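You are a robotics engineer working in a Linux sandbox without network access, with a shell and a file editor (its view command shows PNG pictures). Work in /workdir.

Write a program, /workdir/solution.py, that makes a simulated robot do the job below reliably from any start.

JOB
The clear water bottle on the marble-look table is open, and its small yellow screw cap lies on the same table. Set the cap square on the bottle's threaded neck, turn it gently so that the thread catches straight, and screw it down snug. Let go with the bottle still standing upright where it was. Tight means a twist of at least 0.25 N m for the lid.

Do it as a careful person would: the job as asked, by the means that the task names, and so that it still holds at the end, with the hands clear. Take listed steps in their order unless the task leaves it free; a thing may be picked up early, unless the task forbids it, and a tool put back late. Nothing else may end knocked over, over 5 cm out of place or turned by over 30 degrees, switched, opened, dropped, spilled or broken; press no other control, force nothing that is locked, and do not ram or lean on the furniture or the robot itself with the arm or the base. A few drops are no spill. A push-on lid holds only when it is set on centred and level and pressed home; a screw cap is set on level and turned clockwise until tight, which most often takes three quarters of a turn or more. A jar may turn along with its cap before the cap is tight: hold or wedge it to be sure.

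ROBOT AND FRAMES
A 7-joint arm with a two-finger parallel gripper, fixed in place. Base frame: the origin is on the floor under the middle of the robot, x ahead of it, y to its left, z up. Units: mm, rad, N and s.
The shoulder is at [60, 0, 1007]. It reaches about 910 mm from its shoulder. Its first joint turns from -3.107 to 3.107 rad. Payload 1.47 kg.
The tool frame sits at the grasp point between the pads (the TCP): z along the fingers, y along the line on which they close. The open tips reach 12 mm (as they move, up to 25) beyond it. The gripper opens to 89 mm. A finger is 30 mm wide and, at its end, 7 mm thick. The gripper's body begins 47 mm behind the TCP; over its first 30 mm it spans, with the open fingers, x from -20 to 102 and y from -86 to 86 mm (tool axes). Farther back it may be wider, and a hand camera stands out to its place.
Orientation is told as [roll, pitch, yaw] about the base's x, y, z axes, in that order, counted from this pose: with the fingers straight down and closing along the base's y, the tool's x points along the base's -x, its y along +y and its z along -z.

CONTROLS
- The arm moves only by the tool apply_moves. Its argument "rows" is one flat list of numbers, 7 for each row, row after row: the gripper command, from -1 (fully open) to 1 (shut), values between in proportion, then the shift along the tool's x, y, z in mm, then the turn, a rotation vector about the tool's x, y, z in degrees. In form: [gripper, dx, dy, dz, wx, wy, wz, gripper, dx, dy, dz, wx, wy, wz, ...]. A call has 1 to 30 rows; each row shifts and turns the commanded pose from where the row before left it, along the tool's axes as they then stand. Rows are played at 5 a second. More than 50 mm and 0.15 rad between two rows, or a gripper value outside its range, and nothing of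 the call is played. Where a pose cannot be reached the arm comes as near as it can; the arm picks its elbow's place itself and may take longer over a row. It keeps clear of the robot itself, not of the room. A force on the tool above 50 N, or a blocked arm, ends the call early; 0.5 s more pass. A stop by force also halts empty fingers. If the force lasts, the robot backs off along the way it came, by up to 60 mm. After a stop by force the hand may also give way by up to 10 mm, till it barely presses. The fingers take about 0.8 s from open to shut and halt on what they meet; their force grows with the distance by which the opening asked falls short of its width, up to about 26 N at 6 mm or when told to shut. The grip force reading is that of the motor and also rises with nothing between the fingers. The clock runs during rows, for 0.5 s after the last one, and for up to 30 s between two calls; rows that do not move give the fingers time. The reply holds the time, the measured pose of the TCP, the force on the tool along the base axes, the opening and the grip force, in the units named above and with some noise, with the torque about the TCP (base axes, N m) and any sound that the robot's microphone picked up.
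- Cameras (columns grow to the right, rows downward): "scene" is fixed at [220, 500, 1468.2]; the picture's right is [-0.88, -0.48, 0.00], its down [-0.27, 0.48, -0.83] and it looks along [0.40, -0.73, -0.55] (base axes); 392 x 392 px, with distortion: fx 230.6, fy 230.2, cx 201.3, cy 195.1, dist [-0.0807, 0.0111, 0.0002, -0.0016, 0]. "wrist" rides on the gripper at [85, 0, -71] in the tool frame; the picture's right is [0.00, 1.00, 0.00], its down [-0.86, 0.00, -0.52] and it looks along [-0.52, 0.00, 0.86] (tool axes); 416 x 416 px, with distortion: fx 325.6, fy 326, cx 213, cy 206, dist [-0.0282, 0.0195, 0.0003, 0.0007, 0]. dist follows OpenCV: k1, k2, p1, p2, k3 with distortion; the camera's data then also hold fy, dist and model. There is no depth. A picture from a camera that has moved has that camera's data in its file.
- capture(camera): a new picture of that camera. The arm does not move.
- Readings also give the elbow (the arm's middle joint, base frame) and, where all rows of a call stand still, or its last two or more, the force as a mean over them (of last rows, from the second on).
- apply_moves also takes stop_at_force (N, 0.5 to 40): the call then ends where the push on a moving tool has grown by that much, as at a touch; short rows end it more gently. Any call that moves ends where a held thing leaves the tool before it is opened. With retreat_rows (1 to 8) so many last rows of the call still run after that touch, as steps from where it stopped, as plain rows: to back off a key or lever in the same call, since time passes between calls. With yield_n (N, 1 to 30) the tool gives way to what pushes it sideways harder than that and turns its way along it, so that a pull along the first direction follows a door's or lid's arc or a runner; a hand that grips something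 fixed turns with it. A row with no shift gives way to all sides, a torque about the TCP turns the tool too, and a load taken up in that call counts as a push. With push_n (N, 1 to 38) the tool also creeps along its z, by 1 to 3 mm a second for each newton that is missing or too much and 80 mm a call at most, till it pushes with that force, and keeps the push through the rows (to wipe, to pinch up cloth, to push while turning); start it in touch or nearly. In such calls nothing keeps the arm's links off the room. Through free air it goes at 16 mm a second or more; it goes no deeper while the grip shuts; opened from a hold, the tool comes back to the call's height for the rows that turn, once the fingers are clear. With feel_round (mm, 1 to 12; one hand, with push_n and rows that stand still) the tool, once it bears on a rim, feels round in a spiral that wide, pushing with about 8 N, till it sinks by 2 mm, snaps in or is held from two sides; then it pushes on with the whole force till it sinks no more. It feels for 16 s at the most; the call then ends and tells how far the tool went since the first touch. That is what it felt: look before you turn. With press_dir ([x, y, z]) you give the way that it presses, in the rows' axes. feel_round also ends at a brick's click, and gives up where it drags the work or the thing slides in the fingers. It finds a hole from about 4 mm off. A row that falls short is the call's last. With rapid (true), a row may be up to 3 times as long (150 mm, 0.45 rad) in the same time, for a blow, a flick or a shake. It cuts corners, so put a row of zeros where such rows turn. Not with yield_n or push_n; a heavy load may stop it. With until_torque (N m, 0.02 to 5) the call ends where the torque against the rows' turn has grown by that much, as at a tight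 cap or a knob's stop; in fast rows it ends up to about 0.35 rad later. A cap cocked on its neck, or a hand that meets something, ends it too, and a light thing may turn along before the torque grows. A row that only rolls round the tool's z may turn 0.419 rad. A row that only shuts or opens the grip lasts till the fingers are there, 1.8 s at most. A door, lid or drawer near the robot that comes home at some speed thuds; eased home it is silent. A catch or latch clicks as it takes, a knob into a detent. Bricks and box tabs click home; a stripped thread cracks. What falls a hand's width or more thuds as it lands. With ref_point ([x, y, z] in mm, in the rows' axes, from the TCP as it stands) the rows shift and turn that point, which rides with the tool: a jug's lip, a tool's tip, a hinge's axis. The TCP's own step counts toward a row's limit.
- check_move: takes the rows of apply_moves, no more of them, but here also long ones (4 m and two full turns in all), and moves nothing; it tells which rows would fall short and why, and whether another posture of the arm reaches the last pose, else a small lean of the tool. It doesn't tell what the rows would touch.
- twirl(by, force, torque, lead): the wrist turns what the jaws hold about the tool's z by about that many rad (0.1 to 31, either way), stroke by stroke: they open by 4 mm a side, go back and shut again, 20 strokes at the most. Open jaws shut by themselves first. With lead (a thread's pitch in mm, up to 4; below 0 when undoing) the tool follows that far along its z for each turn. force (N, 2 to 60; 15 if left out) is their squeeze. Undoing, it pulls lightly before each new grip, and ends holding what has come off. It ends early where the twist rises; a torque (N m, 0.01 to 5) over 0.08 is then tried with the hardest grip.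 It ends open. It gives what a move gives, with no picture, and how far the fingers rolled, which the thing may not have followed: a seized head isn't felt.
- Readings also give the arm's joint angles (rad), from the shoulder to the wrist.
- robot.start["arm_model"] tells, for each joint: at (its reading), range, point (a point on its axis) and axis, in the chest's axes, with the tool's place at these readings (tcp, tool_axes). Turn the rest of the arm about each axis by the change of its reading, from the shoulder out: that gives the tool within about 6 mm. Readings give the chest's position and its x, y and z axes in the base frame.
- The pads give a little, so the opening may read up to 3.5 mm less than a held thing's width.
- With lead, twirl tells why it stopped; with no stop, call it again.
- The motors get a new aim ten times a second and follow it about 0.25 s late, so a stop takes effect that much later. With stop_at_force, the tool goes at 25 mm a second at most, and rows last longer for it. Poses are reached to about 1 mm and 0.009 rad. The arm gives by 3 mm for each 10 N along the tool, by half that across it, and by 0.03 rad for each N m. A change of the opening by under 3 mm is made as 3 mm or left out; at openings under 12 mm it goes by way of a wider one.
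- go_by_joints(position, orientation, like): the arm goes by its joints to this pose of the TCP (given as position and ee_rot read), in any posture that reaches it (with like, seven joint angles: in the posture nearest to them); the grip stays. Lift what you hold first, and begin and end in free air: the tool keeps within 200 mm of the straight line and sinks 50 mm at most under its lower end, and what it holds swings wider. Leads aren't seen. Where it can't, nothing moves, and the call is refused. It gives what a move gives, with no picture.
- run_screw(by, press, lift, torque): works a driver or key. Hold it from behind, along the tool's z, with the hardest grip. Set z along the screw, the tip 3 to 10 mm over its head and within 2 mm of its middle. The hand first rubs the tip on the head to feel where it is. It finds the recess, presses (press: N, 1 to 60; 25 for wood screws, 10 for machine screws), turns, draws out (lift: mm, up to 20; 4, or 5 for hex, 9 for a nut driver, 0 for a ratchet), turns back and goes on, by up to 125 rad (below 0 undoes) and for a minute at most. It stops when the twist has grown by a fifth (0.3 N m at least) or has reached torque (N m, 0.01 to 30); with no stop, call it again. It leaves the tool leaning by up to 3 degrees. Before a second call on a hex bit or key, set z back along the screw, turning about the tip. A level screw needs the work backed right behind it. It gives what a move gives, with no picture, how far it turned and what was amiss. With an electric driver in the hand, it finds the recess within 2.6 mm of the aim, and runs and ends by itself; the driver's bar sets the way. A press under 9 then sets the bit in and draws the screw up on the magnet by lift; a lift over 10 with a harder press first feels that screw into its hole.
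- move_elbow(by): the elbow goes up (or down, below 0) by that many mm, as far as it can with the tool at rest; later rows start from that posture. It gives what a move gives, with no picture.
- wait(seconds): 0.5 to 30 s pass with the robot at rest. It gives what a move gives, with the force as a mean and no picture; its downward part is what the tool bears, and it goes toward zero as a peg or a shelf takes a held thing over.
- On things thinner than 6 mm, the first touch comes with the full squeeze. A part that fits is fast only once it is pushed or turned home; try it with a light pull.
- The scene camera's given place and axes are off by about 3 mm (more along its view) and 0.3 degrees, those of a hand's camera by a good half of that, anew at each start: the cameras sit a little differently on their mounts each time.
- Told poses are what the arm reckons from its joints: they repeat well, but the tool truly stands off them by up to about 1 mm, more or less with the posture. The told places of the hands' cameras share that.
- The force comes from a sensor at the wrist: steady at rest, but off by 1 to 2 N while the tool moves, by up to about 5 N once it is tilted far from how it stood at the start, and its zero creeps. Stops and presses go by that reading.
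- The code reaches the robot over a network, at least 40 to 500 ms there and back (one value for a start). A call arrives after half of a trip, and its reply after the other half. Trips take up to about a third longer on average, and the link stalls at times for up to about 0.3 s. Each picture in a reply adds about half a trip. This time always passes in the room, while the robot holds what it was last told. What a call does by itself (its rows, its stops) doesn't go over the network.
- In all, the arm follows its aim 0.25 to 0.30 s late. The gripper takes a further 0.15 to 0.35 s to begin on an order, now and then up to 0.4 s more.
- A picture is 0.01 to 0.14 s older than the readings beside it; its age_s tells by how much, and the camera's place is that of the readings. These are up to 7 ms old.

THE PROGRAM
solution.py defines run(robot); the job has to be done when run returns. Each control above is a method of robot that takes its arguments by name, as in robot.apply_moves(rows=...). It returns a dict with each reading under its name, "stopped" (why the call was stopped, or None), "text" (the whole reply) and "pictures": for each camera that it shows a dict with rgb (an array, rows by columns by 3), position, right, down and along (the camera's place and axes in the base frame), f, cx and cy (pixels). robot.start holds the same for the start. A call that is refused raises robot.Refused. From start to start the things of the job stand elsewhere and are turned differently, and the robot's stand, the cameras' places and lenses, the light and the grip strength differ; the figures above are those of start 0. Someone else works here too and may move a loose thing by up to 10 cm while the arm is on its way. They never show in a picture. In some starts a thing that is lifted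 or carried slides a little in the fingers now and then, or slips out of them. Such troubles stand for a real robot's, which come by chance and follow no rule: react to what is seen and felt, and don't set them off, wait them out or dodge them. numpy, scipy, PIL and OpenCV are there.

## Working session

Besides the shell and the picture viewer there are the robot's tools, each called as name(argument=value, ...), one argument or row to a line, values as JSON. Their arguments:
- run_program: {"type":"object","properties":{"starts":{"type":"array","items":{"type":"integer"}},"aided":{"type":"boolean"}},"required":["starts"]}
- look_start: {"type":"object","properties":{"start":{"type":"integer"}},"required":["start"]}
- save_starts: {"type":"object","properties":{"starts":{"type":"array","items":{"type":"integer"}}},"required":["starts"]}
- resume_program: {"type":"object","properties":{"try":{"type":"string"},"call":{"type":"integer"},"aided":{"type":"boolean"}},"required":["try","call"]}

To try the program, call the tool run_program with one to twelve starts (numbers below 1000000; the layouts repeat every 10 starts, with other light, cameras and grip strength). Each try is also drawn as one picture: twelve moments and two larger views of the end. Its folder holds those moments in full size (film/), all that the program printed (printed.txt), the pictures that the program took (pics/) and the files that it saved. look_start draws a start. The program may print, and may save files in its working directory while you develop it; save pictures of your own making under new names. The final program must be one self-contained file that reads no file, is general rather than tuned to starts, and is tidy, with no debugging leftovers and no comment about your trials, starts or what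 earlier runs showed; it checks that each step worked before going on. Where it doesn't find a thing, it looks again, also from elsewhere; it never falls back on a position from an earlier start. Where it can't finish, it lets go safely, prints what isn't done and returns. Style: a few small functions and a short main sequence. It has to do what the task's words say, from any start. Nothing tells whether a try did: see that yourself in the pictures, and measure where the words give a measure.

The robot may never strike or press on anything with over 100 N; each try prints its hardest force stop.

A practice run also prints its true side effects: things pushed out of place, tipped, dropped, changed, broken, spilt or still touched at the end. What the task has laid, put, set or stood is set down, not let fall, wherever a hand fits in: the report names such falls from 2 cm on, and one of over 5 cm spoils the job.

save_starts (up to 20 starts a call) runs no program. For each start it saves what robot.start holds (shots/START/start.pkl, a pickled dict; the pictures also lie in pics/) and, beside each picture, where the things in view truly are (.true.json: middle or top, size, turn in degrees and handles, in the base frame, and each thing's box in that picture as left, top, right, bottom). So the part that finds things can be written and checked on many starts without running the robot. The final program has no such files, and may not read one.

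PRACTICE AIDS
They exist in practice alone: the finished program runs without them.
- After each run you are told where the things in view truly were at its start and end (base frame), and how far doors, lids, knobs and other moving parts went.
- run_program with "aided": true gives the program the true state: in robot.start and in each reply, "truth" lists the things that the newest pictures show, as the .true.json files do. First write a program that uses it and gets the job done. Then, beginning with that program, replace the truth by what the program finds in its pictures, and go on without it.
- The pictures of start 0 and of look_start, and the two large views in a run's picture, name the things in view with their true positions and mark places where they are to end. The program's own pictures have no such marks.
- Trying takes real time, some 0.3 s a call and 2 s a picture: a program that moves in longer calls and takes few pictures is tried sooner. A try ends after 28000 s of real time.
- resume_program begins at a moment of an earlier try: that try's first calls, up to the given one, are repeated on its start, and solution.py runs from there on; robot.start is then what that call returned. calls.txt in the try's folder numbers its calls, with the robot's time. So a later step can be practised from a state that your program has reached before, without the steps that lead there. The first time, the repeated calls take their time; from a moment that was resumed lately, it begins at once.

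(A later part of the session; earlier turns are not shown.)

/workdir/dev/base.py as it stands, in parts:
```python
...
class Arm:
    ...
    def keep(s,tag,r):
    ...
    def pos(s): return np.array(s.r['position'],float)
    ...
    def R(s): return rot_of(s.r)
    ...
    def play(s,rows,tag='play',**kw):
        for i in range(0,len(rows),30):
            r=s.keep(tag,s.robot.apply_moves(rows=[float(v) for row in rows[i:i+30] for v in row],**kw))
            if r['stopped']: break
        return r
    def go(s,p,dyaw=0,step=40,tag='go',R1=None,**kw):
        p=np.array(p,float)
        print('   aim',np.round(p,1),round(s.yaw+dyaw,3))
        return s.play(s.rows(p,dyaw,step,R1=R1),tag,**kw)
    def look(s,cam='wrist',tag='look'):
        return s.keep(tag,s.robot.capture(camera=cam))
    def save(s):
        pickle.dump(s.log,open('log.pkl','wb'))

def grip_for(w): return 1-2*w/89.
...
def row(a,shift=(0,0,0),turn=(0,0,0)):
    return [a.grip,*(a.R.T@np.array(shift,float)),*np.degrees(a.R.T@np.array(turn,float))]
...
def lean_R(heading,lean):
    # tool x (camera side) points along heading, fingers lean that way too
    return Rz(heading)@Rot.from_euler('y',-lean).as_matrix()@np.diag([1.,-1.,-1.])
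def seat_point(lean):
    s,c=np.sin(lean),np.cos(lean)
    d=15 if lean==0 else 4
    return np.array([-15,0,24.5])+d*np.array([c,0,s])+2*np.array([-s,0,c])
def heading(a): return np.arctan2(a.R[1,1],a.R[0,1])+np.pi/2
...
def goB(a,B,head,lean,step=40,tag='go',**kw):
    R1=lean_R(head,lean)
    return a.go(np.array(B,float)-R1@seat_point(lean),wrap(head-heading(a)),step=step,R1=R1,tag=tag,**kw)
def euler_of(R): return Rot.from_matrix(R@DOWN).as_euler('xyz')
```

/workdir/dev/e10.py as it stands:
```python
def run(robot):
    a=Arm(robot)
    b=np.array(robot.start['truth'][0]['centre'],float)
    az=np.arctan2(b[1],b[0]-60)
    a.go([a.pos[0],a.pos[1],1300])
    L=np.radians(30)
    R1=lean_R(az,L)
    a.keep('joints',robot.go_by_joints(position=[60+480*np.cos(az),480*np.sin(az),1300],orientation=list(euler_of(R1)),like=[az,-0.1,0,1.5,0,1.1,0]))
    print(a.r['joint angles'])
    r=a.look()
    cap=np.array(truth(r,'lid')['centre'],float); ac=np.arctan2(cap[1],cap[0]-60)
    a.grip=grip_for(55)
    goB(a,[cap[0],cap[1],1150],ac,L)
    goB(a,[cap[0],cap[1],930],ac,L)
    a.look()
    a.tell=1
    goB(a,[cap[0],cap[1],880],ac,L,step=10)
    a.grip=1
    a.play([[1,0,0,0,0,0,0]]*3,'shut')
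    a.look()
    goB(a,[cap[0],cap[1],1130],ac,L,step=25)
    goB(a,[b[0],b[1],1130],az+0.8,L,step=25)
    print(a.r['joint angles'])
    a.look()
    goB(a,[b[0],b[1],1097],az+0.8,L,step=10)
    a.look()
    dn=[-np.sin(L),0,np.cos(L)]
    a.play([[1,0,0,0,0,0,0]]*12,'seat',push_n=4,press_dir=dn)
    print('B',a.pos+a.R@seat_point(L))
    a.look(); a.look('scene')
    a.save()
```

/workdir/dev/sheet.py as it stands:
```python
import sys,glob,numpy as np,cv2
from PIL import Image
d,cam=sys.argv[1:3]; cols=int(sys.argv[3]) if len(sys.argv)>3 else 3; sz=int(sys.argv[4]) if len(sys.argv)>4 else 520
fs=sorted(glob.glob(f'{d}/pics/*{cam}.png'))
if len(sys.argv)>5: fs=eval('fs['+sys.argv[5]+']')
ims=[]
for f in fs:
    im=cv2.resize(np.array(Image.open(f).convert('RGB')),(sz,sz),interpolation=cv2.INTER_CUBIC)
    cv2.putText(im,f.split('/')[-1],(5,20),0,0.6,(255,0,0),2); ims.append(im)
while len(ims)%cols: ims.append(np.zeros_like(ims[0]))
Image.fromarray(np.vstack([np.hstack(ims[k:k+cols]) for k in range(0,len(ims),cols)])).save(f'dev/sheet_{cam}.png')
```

```bash
cd /workdir; cat runs/013_start1/printed.txt | cut -c1-250 | head -20;  python dev/sheet.py runs/013_start1 wrist 3 520 1:
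```

```text
0 start 0.0 [356.4, -4.6, 1239.8] [-0.001, 0.0, 0.0] F [0.0, 0.0, 0.0] T [0.0, 0.0, 0.0] w 88.8 0.1  
   aim [ 356.4   -4.6 1300. ] 0.0
1 go 1.1 [356.1, -3.9, 1300.4] [-0.003, 0.0, 0.0] F [0.3, 0.2, 0.3] T [-0.02, 0.03, 0.0] w 88.8 0.0  
2 joints 4.9 [461.8, 262.1, 1299.5] [-0.003, 0.523, -2.567] F [0.0, -0.2, 0.0] T [0.01, 0.0, 0.01] w 88.8 0.1  
[0.55, -0.23, 0.021, 1.515, 0.01, 1.335, -0.003]
Traceback (most recent call last):
  File "solution.py", line 85, in run
    cap=np.array(truth(r,'lid')['centre'],float); ac=np.arctan2(cap[1],cap[0]-60)
                 ~~~~~^^^^^^^^^
  File "solution.py", line 52, in truth
    def truth(r,name): return [t for t in r['truth'] if t['name']==name][0]
                              ~~~~~~~~~~~~~~~~~~~~~~~~~~~~~~~~~~~~~~~~~~^^^
IndexError: list index out of range
```

View /workdir/dev/sheet_wrist.png

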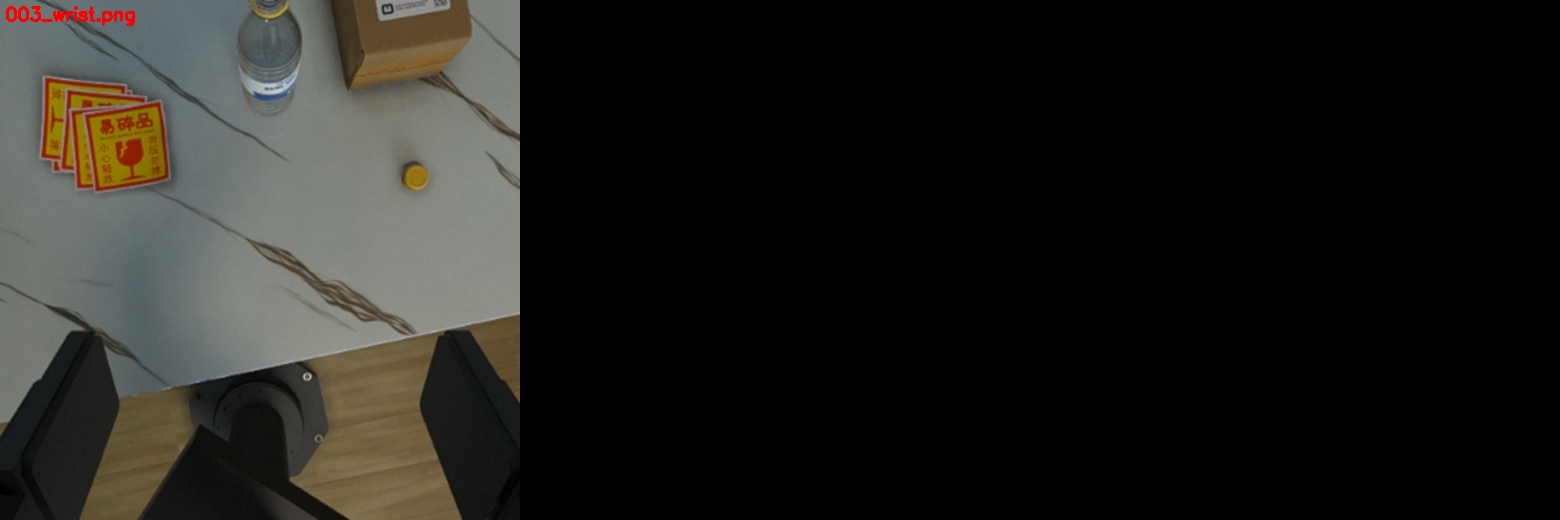

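```bash
cd /workdir; sed -i "s/cap=np.array(truth(r,'lid')\['centre'\],float);/cap=np.array([672,177,886.]);/" dev/e10.py; cat dev/base.py dev/e10.py > solution.py
```

```text
(no output)
```

run_program(
  starts=[1],
  aided=true,
)

```text
start 1: the program ran to its end; ended at 29 s after 17 calls; force stops 0; side effects: water/cap is still touched; picture: runs/014_start1/film.png
truly, at the start (base frame, mm): water bottle middle [662.0, 392.0, 986.0], turned -17.0 degrees
truly, at the end (base frame, mm): water bottle middle [662.0, 392.0, 986.0], turned -17.0 degrees; lid middle [661.0, 394.0, 1100.0], turned 18.0 degrees; small parcel middle [820.0, 326.0, 927.0], turned -47.0 degrees; white backing paper middle [506.0, 504.0, 884.0], its own corners [[433.0, 509.0, 885.0], [501.0, 433.0, 897.0], [579.0, 499.0, 890.0], [511.0, 577.0, 884.0]], 100% lying open; fragile sticker middle [506.0, 504.0, 884.0], its own corners [[436.0, 509.0, 885.0], [501.0, 436.0, 897.0], [576.0, 500.0, 889.0], [511.0, 575.0, 883.0]], 100% lying open; white backing paper middle [496.0, 521.0, 883.0], its own corners [[423.0, 531.0, 886.0], [486.0, 449.0, 889.0], [568.0, 512.0, 886.0], [506.0, 594.0, 885.0]], 100% lying open; fragile sticker middle [496.0, 521.0, 883.0], its own corners [[426.0, 531.0, 886.0], [486.0, 452.0, 888.0], [566.0, 512.0, 886.0], [505.0, 591.0, 885.0]], 100% lying open; white backing paper middle [503.0, 541.0, 883.0], its own corners [[433.0, 563.0, 885.0], [481.0, 471.0, 884.0], [573.0, 518.0, 886.0], [526.0, 610.0, 888.0]], 100% lying open; fragile sticker middle [503.0, 541.0, 883.0], its own corners [[436.0, 562.0, 885.0], [482.0, 473.0, 884.0], [570.0, 519.0, 886.0], [525.0, 608.0, 888.0]], 100% lying open; white backing paper middle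 [498.0, 554.0, 883.0], its own corners [[426.0, 569.0, 886.0], [483.0, 482.0, 883.0], [569.0, 539.0, 886.0], [512.0, 625.0, 891.0]], 100% lying open; fragile sticker middle [498.0, 554.0, 883.0], its own corners [[429.0, 568.0, 886.0], [483.0, 485.0, 882.0], [567.0, 539.0, 885.0], [512.0, 622.0, 890.0]], 100% lying open; white backing paper middle [502.0, 569.0, 884.0], its own corners [[523.0, 638.0, 896.0], [432.0, 589.0, 891.0], [481.0, 499.0, 881.0], [572.0, 548.0, 887.0]], 100% lying open; fragile sticker middle [502.0, 569.0, 884.0], its own corners [[522.0, 635.0, 895.0], [435.0, 589.0, 890.0], [482.0, 501.0, 881.0], [569.0, 549.0, 887.0]], 100% lying open
, -0.2, 0.0] T [0.01, 0.0, 0.01] w 88.8 0.1  
[0.55, -0.23, 0.021, 1.515, 0.01, 1.335, -0.003]
   aim [ 668.9  176.1 1180.7] -2.862
4 go 8.2 [669.2, 176.6, 1182.3] [0.002, 0.522, -2.855] F [0.0, 0.2, -0.4] T [-0.01, -0.04, -0.02] w 54.8 0.1  
   aim [668.9 176.1 960.7] -2.859
5 go 10.2 [670.1, 176.2, 961.4] [-0.003, 0.527, -2.867] F [-0.1, -0.2, 0.3] T [0.01, -0.01, 0.0] w 54.8 0.1  
   aim [668.9 176.1 910.7] -2.862
7 go 13.3 [669.0, 175.5, 909.3] [0.007, 0.529, -2.852] F [0.1, 0.1, 0.0] T [-0.01, 0.02, 0.0] w 54.8 0.1  
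       [('water', [662.0, 392.0, 986.0], -17.0, 0), ('lid', [672.0, 177.0, 886.0], -45.0, 0)]
8 shut 15.3 [669.1, 175.4, 909.6] [0.007, 0.529, -2.852] F [0.2, 0.0, 0.2] T [-0.02, 0.04, 0.0] w 31.6 23.8 mean force: [-0.02, 0.03, 0.18] 
       [('water', [662.0, 392.0, 986.0], -17.0, 0), ('lid', [672.0, 177.0, 887.0], -45.0, 0)]
       [('water', [662.0, 392.0, 986.0], -17.0, 0), ('lid', [672.0, 177.0, 887.0], -45.0, 0)]
   aim [ 668.9  176.1 1160.7] -2.857
10 go 18.7 [670.3, 175.0, 1160.0] [-0.007, 0.516, -2.867] F [0.3, 0.2, -0.2] T [-0.03, 0.03, 0.0] w 31.6 23.6  
       [('water', [662.0, 392.0, 986.0], -17.0, 0), ('lid', [673.0, 177.0, 1137.0], -45.0, 1)]
   aim [ 661.4  388.8 1160.7] -1.768
11 go 22.1 [660.0, 375.1, 1160.6] [0.007, 0.52, -1.826] F [0.1, -0.1, -0.2] T [0.01, 0.0, -0.01] w 31.6 23.4 out of reach, approached as far as the arm can: row 9 (row 9: the arm is stretched; short by 13.0 mm and 0.07 rad) 
       [('water', [662.0, 392.0, 986.0], -17.0, 0), ('lid', [661.0, 378.0, 1138.0], 14.0, 0)]
[0.386, 0.829, 0.166, 0.424, 0.251, 1.532, -0.801]
       [('water', [662.0, 392.0, 986.0], -17.0, 0), ('lid', [661.0, 378.0, 1137.0], 14.0, 1)]
   aim [ 661.4  388.8 1127.7] -1.761
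13 go 24.9 [661.7, 390.3, 1125.7] [-0.005, 0.525, -1.766] F [0.1, -0.3, 0.0] T [0.02, 0.0, 0.0] w 31.6 23.5  
       [('water', [662.0, 392.0, 986.0], -17.0, 0), ('lid', [662.0, 394.0, 1103.0], 18.0, 1)]
       [('water', [662.0, 392.0, 986.0], -17.0, 0), ('lid', [662.0, 394.0, 1103.0], 18.0, 1)]
15 seat 28.4 [660.9, 390.4, 1122.3] [0.003, 0.529, -1.761] F [0.6, 0.3, 4.2] T [0.0, -0.08, 0.0] w 31.6 23.5 mean force: [0.58, 0.15, 3.36] 
       [('water', [662.0, 392.0, 986.0], -17.0, 0), ('lid', [661.0, 394.0, 1100.0], 18.0, 0)]
B [ 661.63077459  393.74763184 1091.6005412 ]
       [('water', [662.0, 392.0, 986.0], -17.0, 0), ('lid', [661.0, 394.0, 1100.0], 18.0, 0)]
       [('water', [662.0, 392.0, 986.0], -17.0, 0), ('lid', [661.0, 394.0, 1100.0], 18.0, 0)]
```

```bash
cd /workdir; python dev/sheet.py runs/014_start1 wrist 3 520 1:
```

```text
(no output)
```

View /workdir/dev/sheet_wrist.png

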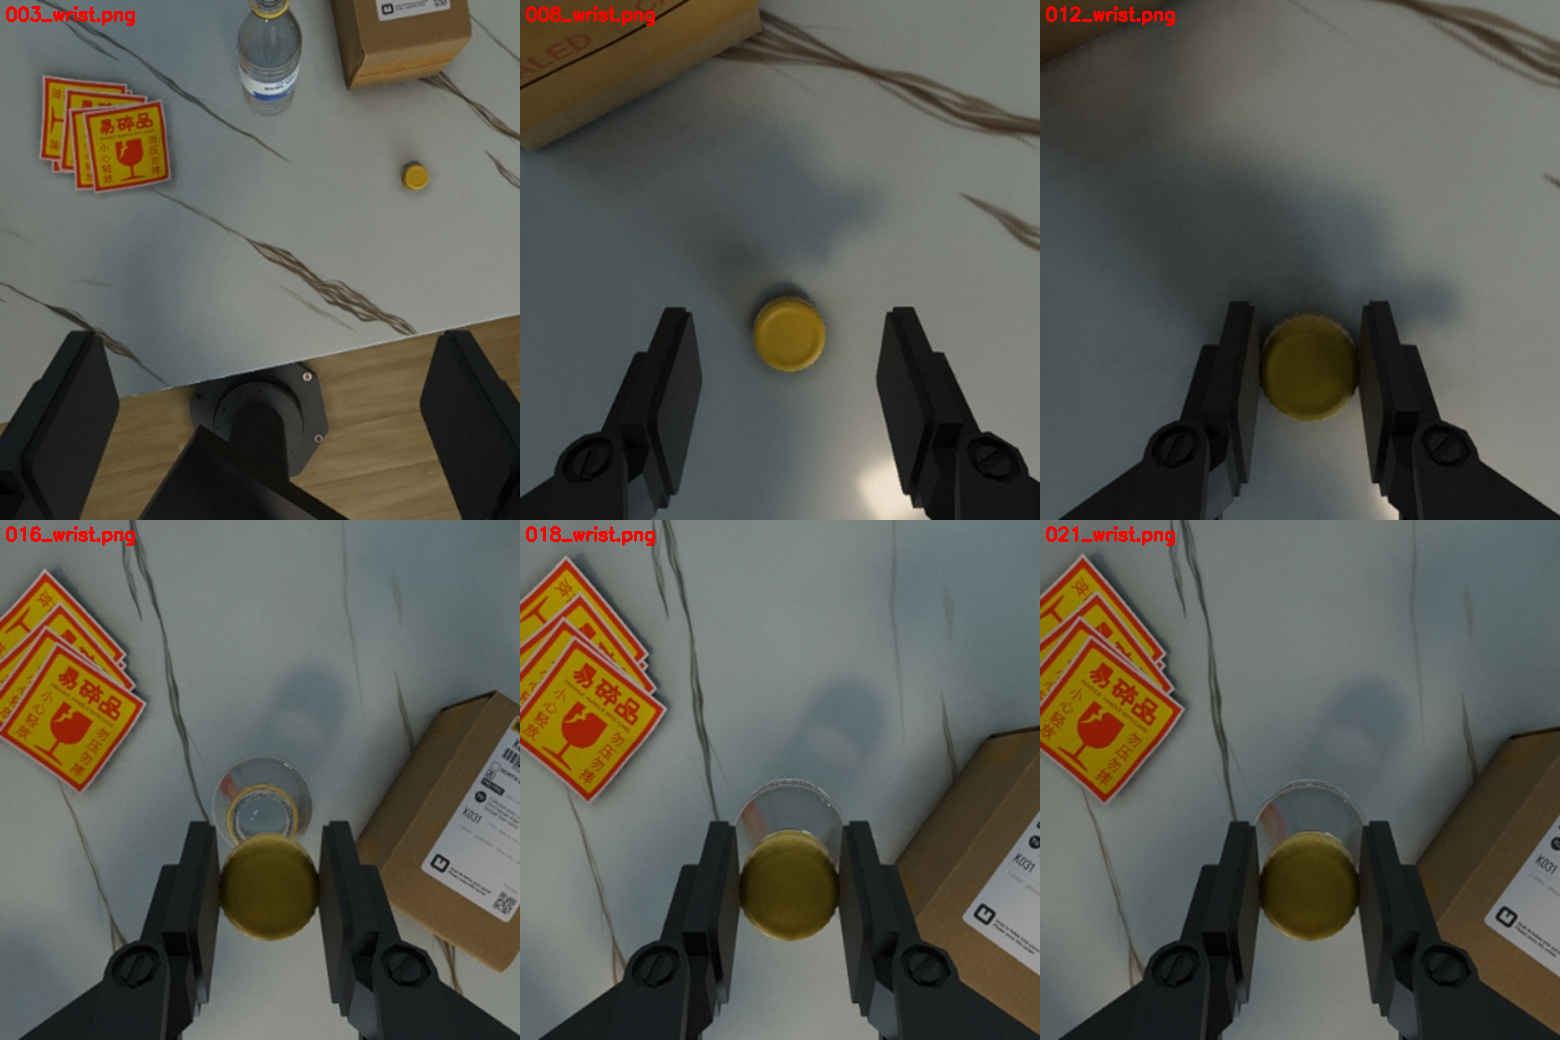

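```bash
cd /workdir; cat > dev/e11.py <<'E'
def run(robot):
    a=Arm(robot); a.grip=1
    L=np.radians(30); dn=np.array([-np.sin(L),0,np.cos(L)]); P=seat_point(L)
    b=np.array([662,392.]); az=np.arctan2(b[1],b[0]-60)
    Bn=lambda: a.pos+a.R@P
    Z=[1,0,0,0,0,0,0]
    for off in [(0,0),(0.7,0),(0,-0.8),(0.7,-0.7),(-0.7,-0.7),(0,0.5)]:
        a.play([[1,*(-2*dn),0,0,0]]*2,'up')
        goB(a,[b[0]+off[0],b[1]+off[1],1094],az+0.8,L,step=10)
        a.play([Z]*10,'seat',push_n=4,press_dir=list(dn)); print('B',Bn())
        if Bn()[2]<1088: break
    a.tell=1
    for k in range(3):
        r=a.play([[1,0,0,0,*(6*dn)]]*15,'turn',push_n=10,press_dir=list(dn),ref_point=list(P),until_torque=0.07); print('B',Bn(),heading(a)-az)
        if r['stopped']: break
        a.grip=grip_for(50)
        a.play([[a.grip,0,0,0,0,0,0]]*3,'open')
        B=Bn()
        goB(a,B,heading(a),L)
        a.play([[a.grip,0,0,0,*(-7.5*dn)]]*12,'back',ref_point=list(P))
        goB(a,B,heading(a),L)
        a.grip=1
        a.play([Z]*3,'shut'); print('B',Bn())
    a.save()
E
cat dev/base.py dev/e11.py > solution.py
```

```text
(no output)
```

resume_program(
  try="runs/014_start1",
  call=15,
  aided=true,
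)

```text
start 1: the program ran to its end; ended at 49 s after 10 calls; force stops 0; side effects: water/cap is still touched; picture: runs/015_start1/film.png
truly, at the start (base frame, mm): water bottle middle [662.0, 392.0, 986.0], turned -17.0 degrees
truly, at the end (base frame, mm): water bottle middle [662.0, 394.0, 987.0], turned -18.0 degrees; lid middle [662.0, 394.0, 1092.0], turned -76.0 degrees; small parcel middle [820.0, 326.0, 927.0], turned -47.0 degrees; white backing paper middle [506.0, 504.0, 884.0], its own corners [[433.0, 509.0, 885.0], [501.0, 433.0, 897.0], [579.0, 499.0, 890.0], [511.0, 577.0, 884.0]], 100% lying open; fragile sticker middle [506.0, 504.0, 884.0], its own corners [[436.0, 509.0, 885.0], [501.0, 436.0, 897.0], [576.0, 500.0, 889.0], [511.0, 575.0, 883.0]], 100% lying open; white backing paper middle [496.0, 521.0, 883.0], its own corners [[423.0, 531.0, 886.0], [486.0, 449.0, 889.0], [568.0, 512.0, 886.0], [506.0, 594.0, 885.0]], 100% lying open; fragile sticker middle [496.0, 521.0, 883.0], its own corners [[426.0, 531.0, 886.0], [486.0, 452.0, 888.0], [566.0, 512.0, 886.0], [505.0, 591.0, 885.0]], 100% lying open; white backing paper middle [503.0, 541.0, 883.0], its own corners [[433.0, 563.0, 885.0], [481.0, 471.0, 884.0], [573.0, 518.0, 886.0], [526.0, 610.0, 888.0]], 100% lying open; fragile sticker middle [503.0, 541.0, 883.0], its own corners [[436.0, 562.0, 885.0], [482.0, 473.0, 884.0], [570.0, 519.0, 886.0], [525.0, 608.0, 888.0]], 100% lying open; white backing paper middle [498.0, 554.0, 883.0], its own corners [[426.0, 569.0, 886.0], [483.0, 482.0, 883.0], [569.0, 539.0, 886.0], [512.0, 625.0, 891.0]], 100% lying open; fragile sticker middle [498.0, 554.0, 883.0], its own corners [[429.0, 568.0, 886.0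], [483.0, 485.0, 882.0], [567.0, 539.0, 885.0], [512.0, 622.0, 890.0]], 100% lying open; white backing paper middle [502.0, 569.0, 884.0], its own corners [[523.0, 638.0, 896.0], [432.0, 589.0, 891.0], [481.0, 499.0, 881.0], [572.0, 548.0, 887.0]], 100% lying open; fragile sticker middle [502.0, 569.0, 884.0], its own corners [[522.0, 635.0, 895.0], [435.0, 589.0, 890.0], [482.0, 501.0, 881.0], [569.0, 549.0, 887.0]], 100% lying open
 F [0.6, 0.3, 4.2] T [0.0, -0.08, 0.0] w 31.6 23.8 mean force: [0.58, 0.15, 3.36] 
1 up 29.6 [661.1, 390.2, 1122.3] [-0.004, 0.522, -1.764] F [0.3, -0.3, 0.8] T [-0.04, 0.02, 0.01] w 31.6 24.0  
   aim [ 661.4  388.8 1124.7] -1.766
2 go 30.6 [661.8, 389.3, 1125.5] [0.004, 0.527, -1.761] F [-0.1, 0.1, -0.1] T [-0.03, -0.02, -0.01] w 31.6 24.0  
3 seat 33.4 [661.1, 388.7, 1115.7] [0.009, 0.532, -1.757] F [-0.2, -0.3, 4.0] T [-0.02, -0.02, 0.02] w 31.6 24.3 mean force: [-0.14, -0.15, 2.21] 
B [ 662.00079102  392.1091537  1085.01183147]
4 turn 38.4 [658.2, 392.2, 1115.0] [-0.009, 0.538, 2.944] F [-0.1, 1.0, 11.2] T [-0.15, 0.06, 0.03] w 31.6 23.8  
       [('water', [661.0, 393.0, 987.0], -19.0, 0), ('lid', [661.0, 392.0, 1092.0], -72.0, 0)]
B [ 661.87891536  391.72258993 1084.33348565] -0.7701729997141902
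5 open 40.5 [658.3, 392.2, 1115.0] [-0.007, 0.538, 2.944] F [-0.1, 0.1, 0.4] T [0.0, 0.02, 0.01] w 49.6 0.1 mean force: [-0.11, -0.01, 0.41] 
       [('water', [661.0, 393.0, 986.0], -19.0, 0), ('lid', [661.0, 393.0, 1092.0], -72.0, 0)]
   aim [ 658.8  392.3 1115.1] 2.944
6 go 41.7 [659.3, 393.0, 1104.8] [0.003, 0.508, 2.951] F [-0.1, 0.1, 0.1] T [-0.01, 0.0, 0.0] w 49.6 0.0  
       [('water', [661.0, 393.0, 986.0], -19.0, 0), ('lid', [661.0, 393.0, 1092.0], -72.0, 0)]
7 back 44.8 [661.1, 389.5, 1104.2] [-0.01, 0.522, -1.77] F [-0.3, 0.4, -0.2] T [-0.04, -0.04, -0.04] w 49.6 0.1  
       [('water', [661.0, 393.0, 986.0], -19.0, 0), ('lid', [661.0, 393.0, 1092.0], -72.0, 0)]
   aim [ 661.3  388.5 1115.1] -1.77
8 go 46.0 [662.4, 387.8, 1114.8] [-0.009, 0.524, -1.764] F [0.3, -0.1, 0.3] T [-0.02, 0.02, 0.01] w 49.6 0.0  
       [('water', [661.0, 393.0, 986.0], -19.0, 0), ('lid', [661.0, 393.0, 1092.0], -72.0, 0)]
9 shut 47.9 [662.2, 387.8, 1115.1] [-0.009, 0.524, -1.764] F [-0.2, -0.2, 0.3] T [0.0, 0.01, 0.01] w 31.2 24.0 mean force: [-0.02, -0.16, 0.15] 
       [('water', [662.0, 393.0, 987.0], -19.0, 0), ('lid', [662.0, 393.0, 1092.0], -72.0, 0)]
B [ 662.57875861  391.05928995 1084.38467789]
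10 turn 49.1 [661.3, 388.4, 1115.5] [-0.007, 0.525, -1.822] F [0.1, 0.2, 0.9] T [-0.1, -0.08, -0.04] w 31.2 24.2 stopped in row 2: the torque grew by the amount asked; the commanded pose is now the measured one STOP stopped in row 2: the torque grew by the amount asked; the commanded pose is now the measured one
       [('water', [662.0, 394.0, 987.0], -18.0, 0), ('lid', [662.0, 394.0, 1092.0], -76.0, 0)]
B [ 661.9294355   391.64778784 1084.78757375] 0.7459089736589921
```

```bash
cd /workdir; cat runs/015_start1/printed.txt | grep -v aim | cut -c1-250 | head -30
```

```text
0 start 28.4 [661.2, 390.4, 1122.2] [0.004, 0.529, -1.761] F [0.6, 0.3, 4.2] T [0.0, -0.08, 0.0] w 31.6 23.8 mean force: [0.58, 0.15, 3.36] 
1 up 29.6 [661.1, 390.2, 1122.3] [-0.004, 0.522, -1.764] F [0.3, -0.3, 0.8] T [-0.04, 0.02, 0.01] w 31.6 24.0  
2 go 30.6 [661.8, 389.3, 1125.5] [0.004, 0.527, -1.761] F [-0.1, 0.1, -0.1] T [-0.03, -0.02, -0.01] w 31.6 24.0  
3 seat 33.4 [661.1, 388.7, 1115.7] [0.009, 0.532, -1.757] F [-0.2, -0.3, 4.0] T [-0.02, -0.02, 0.02] w 31.6 24.3 mean force: [-0.14, -0.15, 2.21] 
B [ 662.00079102  392.1091537  1085.01183147]
4 turn 38.4 [658.2, 392.2, 1115.0] [-0.009, 0.538, 2.944] F [-0.1, 1.0, 11.2] T [-0.15, 0.06, 0.03] w 31.6 23.8  
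       [('water', [661.0, 393.0, 987.0], -19.0, 0), ('lid', [661.0, 392.0, 1092.0], -72.0, 0)]
B [ 661.87891536  391.72258993 1084.33348565] -0.7701729997141902
5 open 40.5 [658.3, 392.2, 1115.0] [-0.007, 0.538, 2.944] F [-0.1, 0.1, 0.4] T [0.0, 0.02, 0.01] w 49.6 0.1 mean force: [-0.11, -0.01, 0.41] 
       [('water', [661.0, 393.0, 986.0], -19.0, 0), ('lid', [661.0, 393.0, 1092.0], -72.0, 0)]
6 go 41.7 [659.3, 393.0, 1104.8] [0.003, 0.508, 2.951] F [-0.1, 0.1, 0.1] T [-0.01, 0.0, 0.0] w 49.6 0.0  
       [('water', [661.0, 393.0, 986.0], -19.0, 0), ('lid', [661.0, 393.0, 1092.0], -72.0, 0)]
7 back 44.8 [661.1, 389.5, 1104.2] [-0.01, 0.522, -1.77] F [-0.3, 0.4, -0.2] T [-0.04, -0.04, -0.04] w 49.6 0.1  
       [('water', [661.0, 393.0, 986.0], -19.0, 0), ('lid', [661.0, 393.0, 1092.0], -72.0, 0)]
8 go 46.0 [662.4, 387.8, 1114.8] [-0.009, 0.524, -1.764] F [0.3, -0.1, 0.3] T [-0.02, 0.02, 0.01] w 49.6 0.0  
       [('water', [661.0, 393.0, 986.0], -19.0, 0), ('lid', [661.0, 393.0, 1092.0], -72.0, 0)]
9 shut 47.9 [662.2, 387.8, 1115.1] [-0.009, 0.524, -1.764] F [-0.2, -0.2, 0.3] T [0.0, 0.01, 0.01] w 31.2 24.0 mean force: [-0.02, -0.16, 0.15] 
       [('water', [662.0, 393.0, 987.0], -19.0, 0), ('lid', [662.0, 393.0, 1092.0], -72.0, 0)]
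B [ 662.57875861  391.05928995 1084.38467789]
10 turn 49.1 [661.3, 388.4, 1115.5] [-0.007, 0.525, -1.822] F [0.1, 0.2, 0.9] T [-0.1, -0.08, -0.04] w 31.2 24.2 stopped in row 2: the torque grew by the amount asked; the commanded pose is now the measured one STOP stopped in row 2: the torque grew 
       [('water', [662.0, 394.0, 987.0], -18.0, 0), ('lid', [662.0, 394.0, 1092.0], -76.0, 0)]
B [ 661.9294355   391.64778784 1084.78757375] 0.7459089736589921
```

```bash
cd /workdir; tail -3 runs/015_start1/calls.txt; cat > dev/e12.py <<'E'
def run(robot):
    a=Arm(robot); a.grip=1
    L=np.radians(30); dn=np.array([-np.sin(L),0,np.cos(L)]); P=seat_point(L)
    b=np.array([662,392.]); az=np.arctan2(b[1],b[0]-60)
    Bn=lambda: a.pos+a.R@P
    Z=[1,0,0,0,0,0,0]
    a.tell=1
    kw=dict(press_dir=list(dn),ref_point=list(P))
    for k in range(2):
        a.play([Z]*5,'press',push_n=12,**kw)
        r=a.play([[1,0,0,0,*(6*dn)]]*15,'turn',push_n=12,until_torque=0.09,**kw); print('B',Bn(),heading(a)-az)
        a.play([Z]*8,'ease',push_n=1,**kw)
        a.grip=grip_for(50)
        a.play([[a.grip,0,0,0,0,0,0]]*3,'open')
        B=Bn()
        if r['stopped'] or k==1: break
        a.play([[a.grip,0,0,0,*(-7.5*dn)]]*12,'back',ref_point=list(P))
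        goB(a,B,heading(a),L)
        a.grip=1
        a.play([Z]*3,'shut'); print('B',Bn())
    goB(a,B+[0,0,20],az+0.25,L)
    a.grip=grip_for(14)
    Z=[a.grip,0,0,0,0,0,0]
    a.play([Z]*3,'narrow')
    P2=np.array([-15,0,24.5]); Cn=lambda: a.pos+a.R@P2
    R1=lean_R(heading(a),L)
    a.go(np.array([B[0],B[1],1100])-R1@P2,R1=R1)
    kw=dict(press_dir=list(dn),ref_point=list(P2))
    for push in [5,12,20,28,38,38]:
        F=np.array(a.r['wrist_force']); F[2]=0
        rv=Rot.from_matrix(R1@a.R.T).as_rotvec()
        a.play([row(a,F/4,rv)]+[Z]*8,'press',push_n=push,**kw); print('C',Cn())
    for k in range(3):
        a.play([[a.grip,0,0,0,*(2*dn)]]*6,'turn',push_n=38,**kw); print('C',Cn())
    a.play([Z]*15,'ease',push_n=1,**kw)
    a.save()
E
cat dev/base.py dev/e12.py > solution.py
```

```text
23 46.0 s apply_moves
24 47.9 s apply_moves
25 49.1 s apply_moves
```

resume_program(
  try="runs/015_start1",
  call=24,
  aided=true,
)

```text
start 1: the program ran to its end; ended at 109 s after 24 calls; force stops 0; side effects: water/cap is still touched; picture: runs/016_start1/film.png
truly, at the start (base frame, mm): water bottle middle [662.0, 392.0, 986.0], turned -17.0 degrees
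truly, at the end (base frame, mm): water bottle middle [664.0, 396.0, 987.0], turned -64.0 degrees; lid middle [665.0, 394.0, 1091.0], turned 81.0 degrees; small parcel middle [820.0, 326.0, 927.0], turned -47.0 degrees; white backing paper middle [506.0, 504.0, 884.0], its own corners [[433.0, 509.0, 885.0], [501.0, 433.0, 897.0], [579.0, 499.0, 890.0], [511.0, 577.0, 884.0]], 100% lying open; fragile sticker middle [506.0, 504.0, 884.0], its own corners [[436.0, 509.0, 885.0], [501.0, 436.0, 897.0], [576.0, 500.0, 889.0], [511.0, 575.0, 883.0]], 100% lying open; white backing paper middle [496.0, 521.0, 883.0], its own corners [[423.0, 531.0, 886.0], [486.0, 449.0, 889.0], [568.0, 512.0, 886.0], [506.0, 594.0, 885.0]], 100% lying open; fragile sticker middle [496.0, 521.0, 883.0], its own corners [[426.0, 531.0, 886.0], [486.0, 452.0, 888.0], [566.0, 512.0, 886.0], [505.0, 591.0, 885.0]], 100% lying open; white backing paper middle [503.0, 541.0, 883.0], its own corners [[433.0, 563.0, 885.0], [481.0, 471.0, 884.0], [573.0, 518.0, 886.0], [526.0, 610.0, 888.0]], 100% lying open; fragile sticker middle [503.0, 541.0, 883.0], its own corners [[436.0, 562.0, 885.0], [482.0, 473.0, 884.0], [570.0, 519.0, 886.0], [525.0, 608.0, 888.0]], 100% lying open; white backing paper middle [498.0, 554.0, 883.0], its own corners [[426.0, 569.0, 886.0], [483.0, 482.0, 883.0], [569.0, 539.0, 886.0], [512.0, 625.0, 891.0]], 100% lying open; fragile sticker middle [498.0, 554.0, 883.0], its own corners [[429.0, 568.0, 886.0], [483.0, 485.0, 882.0], [567.0, 539.0, 885.0], [512.0, 622.0, 890.0]], 100% lying open; white backing paper middle [502.0, 569.0, 884.0], its own corners [[523.0, 638.0, 896.0], [432.0, 589.0, 891.0], [481.0, 499.0, 881.0], [572.0, 548.0, 887.0]], 100% lying open; fragile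 sticker middle [502.0, 569.0, 884.0], its own corners [[522.0, 635.0, 895.0], [435.0, 589.0, 890.0], [482.0, 501.0, 881.0], [569.0, 549.0, 887.0]], 100% lying open
326753 1096.77544656]
19 press 95.3 [663.3, 391.7, 1126.2] [0.003, 0.544, -2.311] F [-0.4, -0.7, 2.6] T [0.0, 0.02, 0.02] w 13.6 0.1 mean force: [-0.85, -0.4, 36.18] stops so far: 1 stopped in row 9: the arm was blocked (hand on something outside); the commanded pose is now the measured one STOP stopped in row 9: the arm was blocked (hand on something outside); the commanded pose is now the measured one
       [('water', [665.0, 390.0, 987.0], -43.0, 0), ('lid', [665.0, 390.0, 1090.0], 106.0, 0)]
C [ 663.25010025  391.53639358 1097.47334438]
20 press 98.4 [662.8, 391.9, 1126.0] [0.016, 0.574, -2.305] F [-0.7, -0.5, 2.8] T [0.01, 0.01, -0.02] w 13.6 0.0 mean force: [-2.55, -1.88, 26.58] stops so far: 2 stopped in row 9: the arm was blocked (hand on something outside); the commanded pose is now the measured one STOP stopped in row 9: the arm was blocked (hand on something outside); the commanded pose is now the measured one
       [('water', [665.0, 390.0, 987.0], -43.0, 0), ('lid', [665.0, 390.0, 1090.0], 106.0, 0)]
C [ 663.56377525  392.16121995 1097.28417838]
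21 turn 100.3 [663.3, 394.2, 1125.9] [0.002, 0.619, -2.515] F [-3.2, -0.5, 30.6] T [0.04, 0.07, 0.12] w 14.4 1.3 stops so far: 2 
       [('water', [665.0, 393.0, 987.0], -52.0, 1), ('lid', [666.0, 393.0, 1090.0], 95.0, 1)]
C [ 664.94757809  395.33220495 1097.24247746]
22 turn 103.5 [663.6, 395.4, 1126.2] [-0.03, 0.637, -2.742] F [-0.8, -0.5, 3.2] T [0.0, -0.01, 0.02] w 9.2 0.0 stops so far: 3 stopped in row 6: the arm was blocked; the commanded pose is now the measured one STOP stopped in row 6: the arm was blocked; the commanded pose is now the measured one
       [('water', [665.0, 396.0, 987.0], -60.0, 0), ('lid', [665.0, 396.0, 1090.0], 85.0, 0)]
C [ 665.62401323  397.05250312 1097.59191366]
23 turn 106.1 [667.1, 396.6, 1125.2] [-0.08, 0.668, -2.976] F [-1.9, -2.4, 30.6] T [-0.01, -0.06, 0.01] w 10.4 5.4 stops so far: 3 
       [('water', [666.0, 399.0, 987.0], -64.0, 1), ('lid', [668.0, 400.0, 1091.0], 81.0, 1)]
C [ 670.08267343  399.08353737 1096.73623881]
24 ease 108.7 [663.8, 396.1, 1126.8] [-0.056, 0.627, -2.964] F [0.0, 0.4, 2.3] T [0.01, -0.02, 0.02] w 13.6 0.0 mean force: [-0.32, -0.91, 11.17] stops so far: 3 stopped in row 10: the held thing left the tool; the commanded pose is now the measured one STOP stopped in row 10: the held thing left the tool; the commanded pose is now the measured one
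       [('water', [664.0, 396.0, 987.0], -64.0, 1), ('lid', [665.0, 394.0, 1091.0], 81.0, 1)]
```

```bash
cd /workdir; cat runs/016_start1/printed.txt | grep -v aim | cut -c1-220 | head -70
```

```text
0 start 47.9 [662.4, 387.9, 1115.1] [-0.008, 0.524, -1.765] F [-0.2, -0.2, 0.3] T [0.0, 0.01, 0.01] w 31.2 23.8 mean force: [-0.02, -0.16, 0.15] 
1 press 49.7 [661.0, 387.8, 1115.4] [0.0, 0.534, -1.759] F [-1.6, -0.6, 10.8] T [-0.04, 0.09, 0.04] w 31.2 24.0 mean force: [-1.16, -0.39, 8.52] 
       [('water', [661.0, 393.0, 987.0], -19.0, 0), ('lid', [661.0, 393.0, 1092.0], -72.0, 0)]
2 turn 55.2 [658.3, 391.7, 1114.5] [-0.011, 0.533, 2.948] F [-1.1, 0.6, 13.1] T [-0.08, 0.0, 0.06] w 31.2 23.6  
       [('water', [662.0, 392.0, 987.0], -19.0, 1), ('lid', [662.0, 392.0, 1091.0], -162.0, 1)]
B [ 661.84086336  391.32227887 1083.81585011] -0.7651953859068301
3 ease 57.5 [659.7, 392.4, 1114.7] [-0.009, 0.522, 2.948] F [-0.1, 1.2, 1.9] T [0.24, -0.16, 0.04] w 31.2 24.2 mean force: [-0.35, 0.92, 3.98] 
       [('water', [662.0, 393.0, 987.0], -19.0, 1), ('lid', [664.0, 392.0, 1091.0], -163.0, 1)]
4 open 59.5 [660.0, 391.2, 1114.5] [0.0, 0.517, 2.951] F [-0.5, -0.1, 0.2] T [0.01, -0.06, 0.01] w 50.4 0.0 mean force: [-0.23, 0.37, 0.46] 
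       [('water', [661.0, 393.0, 986.0], -19.0, 0), ('lid', [661.0, 393.0, 1091.0], -163.0, 0)]
5 back 62.7 [662.2, 387.6, 1115.3] [0.002, 0.522, -1.757] F [0.1, 0.1, 0.7] T [-0.06, 0.0, 0.0] w 50.4 0.1  
       [('water', [661.0, 393.0, 986.0], -19.0, 0), ('lid', [661.0, 393.0, 1091.0], -163.0, 0)]
6 go 63.8 [662.6, 387.3, 1114.4] [-0.007, 0.527, -1.764] F [0.1, -0.4, 0.5] T [-0.02, 0.01, -0.01] w 50.4 0.1  
       [('water', [661.0, 393.0, 986.0], -19.0, 0), ('lid', [661.0, 393.0, 1091.0], -163.0, 0)]
7 shut 65.8 [662.4, 387.5, 1114.1] [-0.009, 0.527, -1.764] F [-0.3, 0.1, 0.1] T [-0.02, -0.01, 0.0] w 31.6 23.4 mean force: [-0.19, 0.0, 0.14] 
       [('water', [662.0, 393.0, 987.0], -19.0, 0), ('lid', [663.0, 393.0, 1091.0], -163.0, 0)]
B [ 662.79644815  390.84970688 1083.39463021]
8 press 67.5 [661.2, 387.7, 1113.8] [-0.002, 0.538, -1.761] F [-2.2, 0.2, 11.2] T [-0.04, 0.1, -0.01] w 31.6 24.2 mean force: [-1.39, 0.17, 8.71] 
       [('water', [662.0, 393.0, 987.0], -19.0, 0), ('lid', [662.0, 393.0, 1091.0], -163.0, 0)]
9 turn 72.1 [660.5, 389.4, 1113.2] [-0.012, 0.529, 2.941] F [0.3, -1.2, 12.7] T [-0.07, -0.11, 0.05] w 31.6 23.8  
       [('water', [664.0, 389.0, 987.0], -43.0, 0), ('lid', [664.0, 389.0, 1090.0], 106.0, 0)]
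B [ 663.92329384  389.04965993 1082.50218636] -0.7717286074237879
10 ease 74.5 [660.3, 391.5, 1113.5] [0.0, 0.52, 2.946] F [0.3, -0.2, 0.9] T [0.01, -0.08, -0.03] w 31.6 23.9 mean force: [0.27, -0.53, 4.17] 
       [('water', [664.0, 390.0, 987.0], -43.0, 1), ('lid', [664.0, 391.0, 1090.0], 106.0, 1)]
11 open 76.5 [659.5, 391.0, 1113.4] [-0.002, 0.52, 2.945] F [0.0, 0.0, 0.1] T [0.0, -0.01, 0.0] w 49.6 0.0 mean force: [0.11, -0.04, 0.39] 
       [('water', [664.0, 389.0, 986.0], -43.0, 0), ('lid', [664.0, 389.0, 1090.0], 106.0, 0)]
12 go 79.0 [660.5, 388.3, 1132.8] [-0.002, 0.522, -2.311] F [-0.1, 0.2, 0.2] T [-0.06, -0.02, -0.03] w 49.6 0.0  
       [('water', [664.0, 389.0, 986.0], -43.0, 0), ('lid', [664.0, 389.0, 1090.0], 106.0, 0)]
13 narrow 81.0 [660.5, 388.1, 1132.9] [-0.002, 0.522, -2.313] F [-0.2, 0.2, 0.0] T [-0.03, -0.04, -0.04] w 13.6 0.1 mean force: [-0.11, 0.08, 0.14] 
       [('water', [664.0, 389.0, 986.0], -43.0, 0), ('lid', [664.0, 389.0, 1090.0], 106.0, 0)]
14 go 81.9 [663.5, 391.6, 1129.3] [-0.002, 0.522, -2.313] F [0.1, 0.0, 0.4] T [-0.04, 0.02, 0.0] w 13.6 0.0  
       [('water', [664.0, 389.0, 986.0], -43.0, 0), ('lid', [664.0, 389.0, 1090.0], 106.0, 0)]
15 press 84.5 [663.1, 391.5, 1126.1] [0.0, 0.529, -2.311] F [-0.8, 0.4, 4.7] T [0.01, 0.01, -0.01] w 13.6 0.2 mean force: [-0.78, 0.32, 4.28] 
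       [('water', [664.0, 389.0, 987.0], -43.0, 0), ('lid', [664.0, 389.0, 1090.0], 106.0, 0)]
C [ 662.70527777  391.06788377 1097.37879755]
16 press 87.1 [662.7, 391.4, 1125.8] [0.007, 0.537, -2.309] F [0.3, 0.2, 12.4] T [-0.02, -0.01, 0.0] w 13.6 0.1 mean force: [0.29, 0.19, 11.01] 
       [('water', [664.0, 389.0, 986.0], -43.0, 0), ('lid', [664.0, 389.0, 1090.0], 106.0, 0)]
C [ 662.58742678  391.02142403 1097.07555035]
17 press 89.7 [662.8, 391.5, 1125.7] [0.006, 0.534, -2.311] F [0.7, 0.1, 20.0] T [0.03, -0.01, 0.03] w 13.6 0.5 mean force: [0.4, 0.11, 18.65] 
       [('water', [664.0, 389.0, 986.0], -43.0, 0), ('lid', [664.0, 389.0, 1090.0], 106.0, 0)]
C [ 662.61051835  391.07460997 1096.97660988]
18 press 92.2 [663.2, 391.5, 1125.5] [0.002, 0.536, -2.311] F [0.3, 0.0, 27.7] T [0.02, -0.04, 0.02] w 14.0 1.0 mean force: [0.18, -0.03, 26.68] 
       [('water', [664.0, 389.0, 986.0], -43.0, 0), ('lid', [664.0, 389.0, 1090.0], 106.0, 0)]
C [ 662.97704242  391.18326753 1096.77544656]
19 press 95.3 [663.3, 391.7, 1126.2] [0.003, 0.544, -2.311] F [-0.4, -0.7, 2.6] T [0.0, 0.02, 0.02] w 13.6 0.1 mean force: [-0.85, -0.4, 36.18] stops so far: 1 stopped in row 9: the arm was blocked (hand on something out
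       [('water', [665.0, 390.0, 987.0], -43.0, 0), ('lid', [665.0, 390.0, 1090.0], 106.0, 0)]
C [ 663.25010025  391.53639358 1097.47334438]
20 press 98.4 [662.8, 391.9, 1126.0] [0.016, 0.574, -2.305] F [-0.7, -0.5, 2.8] T [0.01, 0.01, -0.02] w 13.6 0.0 mean force: [-2.55, -1.88, 26.58] stops so far: 2 stopped in row 9: the arm was blocked (hand on something 
       [('water', [665.0, 390.0, 987.0], -43.0, 0), ('lid', [665.0, 390.0, 1090.0], 106.0, 0)]
C [ 663.56377525  392.16121995 1097.28417838]
21 turn 100.3 [663.3, 394.2, 1125.9] [0.002, 0.619, -2.515] F [-3.2, -0.5, 30.6] T [0.04, 0.07, 0.12] w 14.4 1.3 stops so far: 2 
       [('water', [665.0, 393.0, 987.0], -52.0, 1), ('lid', [666.0, 393.0, 1090.0], 95.0, 1)]
C [ 664.94757809  395.33220495 1097.24247746]
22 turn 103.5 [663.6, 395.4, 1126.2] [-0.03, 0.637, -2.742] F [-0.8, -0.5, 3.2] T [0.0, -0.01, 0.02] w 9.2 0.0 stops so far: 3 stopped in row 6: the arm was blocked; the commanded pose is now the measured one STOP stoppe
       [('water', [665.0, 396.0, 987.0], -60.0, 0), ('lid', [665.0, 396.0, 1090.0], 85.0, 0)]
C [ 665.62401323  397.05250312 1097.59191366]
23 turn 106.1 [667.1, 396.6, 1125.2] [-0.08, 0.668, -2.976] F [-1.9, -2.4, 30.6] T [-0.01, -0.06, 0.01] w 10.4 5.4 stops so far: 3 
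       [('water', [666.0, 399.0, 987.0], -64.0, 1), ('lid', [668.0, 400.0, 1091.0], 81.0, 1)]
C [ 670.08267343  399.08353737 1096.73623881]
24 ease 108.7 [663.8, 396.1, 1126.8] [-0.056, 0.627, -2.964] F [0.0, 0.4, 2.3] T [0.01, -0.02, 0.02] w 13.6 0.0 mean force: [-0.32, -0.91, 11.17] stops so far: 3 stopped in row 10: the held thing left the tool; the comma
       [('water', [664.0, 396.0, 987.0], -64.0, 1), ('lid', [665.0, 394.0, 1091.0], 81.0, 1)]
```

```bash
cd /workdir; cat > dev/e13.py <<'E'
def run(robot):
    a=Arm(robot)
    b=np.array(robot.start['truth'][0]['centre'],float)
    az=np.arctan2(b[1],b[0]-60)
    a.go([a.pos[0],a.pos[1],1300])
    u=np.array([np.cos(az),np.sin(az),0]); S=np.array([60,0,0.])
    R1=lean_R(az,np.radians(50))
    a.keep('joints',robot.go_by_joints(position=list(S+380*u+[0,0,1400]),orientation=list(euler_of(R1)),like=[az,-0.8,0,1.5,0,1.1,0]))
    print(a.r['joint angles'])
    a.look()
    for L,r,z in [(50,620,1250),(50,665,1150),(80,640,1090),(80,670,1060)]:
        a.go(S+r*u+[0,0,z],R1=lean_R(az,np.radians(L)))
        print(a.r['joint angles'],a.r['elbow'])
        a.look()
    a.look('scene')
    a.save()
E
cat dev/base.py dev/e13.py > solution.py
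```

```text
(no output)
```

run_program(
  starts=[11],
  aided=true,
)

```text
start 11: the program ran to its end; ended at 16 s after 12 calls; force stops 0; side effects: none; picture: runs/017_start11/film.png
truly, at the start (base frame, mm): water bottle middle [662.0, 392.0, 986.0], turned -17.0 degrees
truly, at the end (base frame, mm): water bottle middle [662.0, 392.0, 986.0], turned -17.0 degrees; small parcel middle [820.0, 325.0, 927.0], turned -47.0 degrees; white backing paper middle [506.0, 504.0, 884.0], its own corners [[433.0, 509.0, 885.0], [501.0, 432.0, 897.0], [579.0, 499.0, 890.0], [511.0, 577.0, 884.0]], 100% lying open; fragile sticker middle [506.0, 504.0, 884.0], its own corners [[436.0, 509.0, 885.0], [501.0, 436.0, 897.0], [576.0, 499.0, 889.0], [511.0, 574.0, 883.0]], 100% lying open; white backing paper middle [496.0, 521.0, 883.0], its own corners [[423.0, 531.0, 886.0], [486.0, 449.0, 889.0], [569.0, 511.0, 886.0], [506.0, 594.0, 885.0]], 100% lying open; fragile sticker middle [496.0, 521.0, 883.0], its own corners [[426.0, 531.0, 886.0], [486.0, 452.0, 888.0], [566.0, 512.0, 886.0], [505.0, 591.0, 885.0]], 100% lying open; white backing paper middle [504.0, 540.0, 883.0], its own corners [[434.0, 563.0, 885.0], [481.0, 470.0, 884.0], [573.0, 518.0, 886.0], [526.0, 610.0, 888.0]], 100% lying open; fragile sticker middle [504.0, 540.0, 883.0], its own corners [[436.0, 562.0, 885.0], [482.0, 473.0, 884.0], [571.0, 519.0, 886.0], [525.0, 607.0, 888.0]], 100% lying open; white backing paper middle [498.0, 554.0, 883.0], its own corners [[426.0, 568.0, 886.0], [483.0, 482.0, 883.0], [570.0, 539.0, 886.0], [513.0, 625.0, 891.0]], 100% lying open; fragile sticker middle [498.0, 554.0, 883.0], its own corners [[429.0, 568.0, 886.0],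 [483.0, 485.0, 882.0], [567.0, 539.0, 885.0], [512.0, 622.0, 890.0]], 100% lying open; white backing paper middle [502.0, 569.0, 884.0], its own corners [[523.0, 638.0, 896.0], [432.0, 589.0, 891.0], [481.0, 499.0, 881.0], [572.0, 548.0, 887.0]], 100% lying open; fragile sticker middle [502.0, 569.0, 884.0], its own corners [[522.0, 635.0, 895.0], [435.0, 588.0, 890.0], [482.0, 501.0, 881.0], [570.0, 548.0, 887.0]], 100% lying open
0 start 0.0 [250.5, 322.4, 1225.9] [0.0, 0.0, 0.0] F [0.0, 0.0, 0.0] T [0.0, 0.0, 0.0] w 88.7 0.1  
   aim [ 250.5  322.4 1300. ] 0.0
1 go 1.1 [250.6, 322.2, 1300.4] [0.002, -0.002, -0.002] F [0.0, 0.3, 0.5] T [-0.04, -0.01, 0.0] w 88.7 0.0  
2 joints 4.6 [378.5, 207.4, 1399.7] [0.0, 0.873, -2.56] F [0.1, -0.2, -1.6] T [0.14, -0.15, 0.04] w 88.7 0.2  
[0.548, -0.621, 0.012, 1.721, 0.023, 1.169, -0.017]
   aim [ 579.6  338.3 1250. ] -2.56
4 go 8.0 [580.0, 337.5, 1249.5] [0.0, 0.871, -2.571] F [0.3, -0.5, -1.7] T [0.18, -0.13, 0.07] w 88.7 0.0  
[0.527, -0.063, 0.047, 1.719, -0.002, 0.613, 0.007] [88.0, 18.9, 1303.2]
   aim [ 617.3  362.9 1150. ] -2.571
6 go 10.3 [617.4, 362.9, 1150.5] [0.0, 0.871, -2.562] F [0.3, -0.3, -1.9] T [0.16, -0.16, 0.06] w 88.7 0.0  
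[0.524, 0.091, 0.056, 1.826, -0.005, 0.356, 0.0] [126.9, 41.8, 1294.2]
   aim [ 596.3  349.2 1090. ] -2.562
8 go 12.9 [596.1, 349.3, 1089.5] [-0.002, 1.398, -2.563] F [0.9, -1.1, -3.0] T [0.3, -0.35, 0.2] w 88.7 0.0  
[0.503, 0.216, 0.082, 2.272, 0.009, -0.745, -0.023] [158.1, 59.1, 1282.1]
   aim [ 621.5  365.6 1060. ] -2.563
10 go 14.8 [622.0, 364.9, 1061.0] [0.002, 1.398, -2.569] F [0.8, -0.9, -2.7] T [0.27, -0.31, 0.16] w 88.7 0.0  
[0.517, 0.361, 0.079, 2.162, 0.033, -0.78, -0.047] [189.9, 79.1, 1263.1]
```

```bash
cd /workdir; python dev/sheet.py runs/017_start11 wrist 3 560 1:
```

```text
(no output)
```

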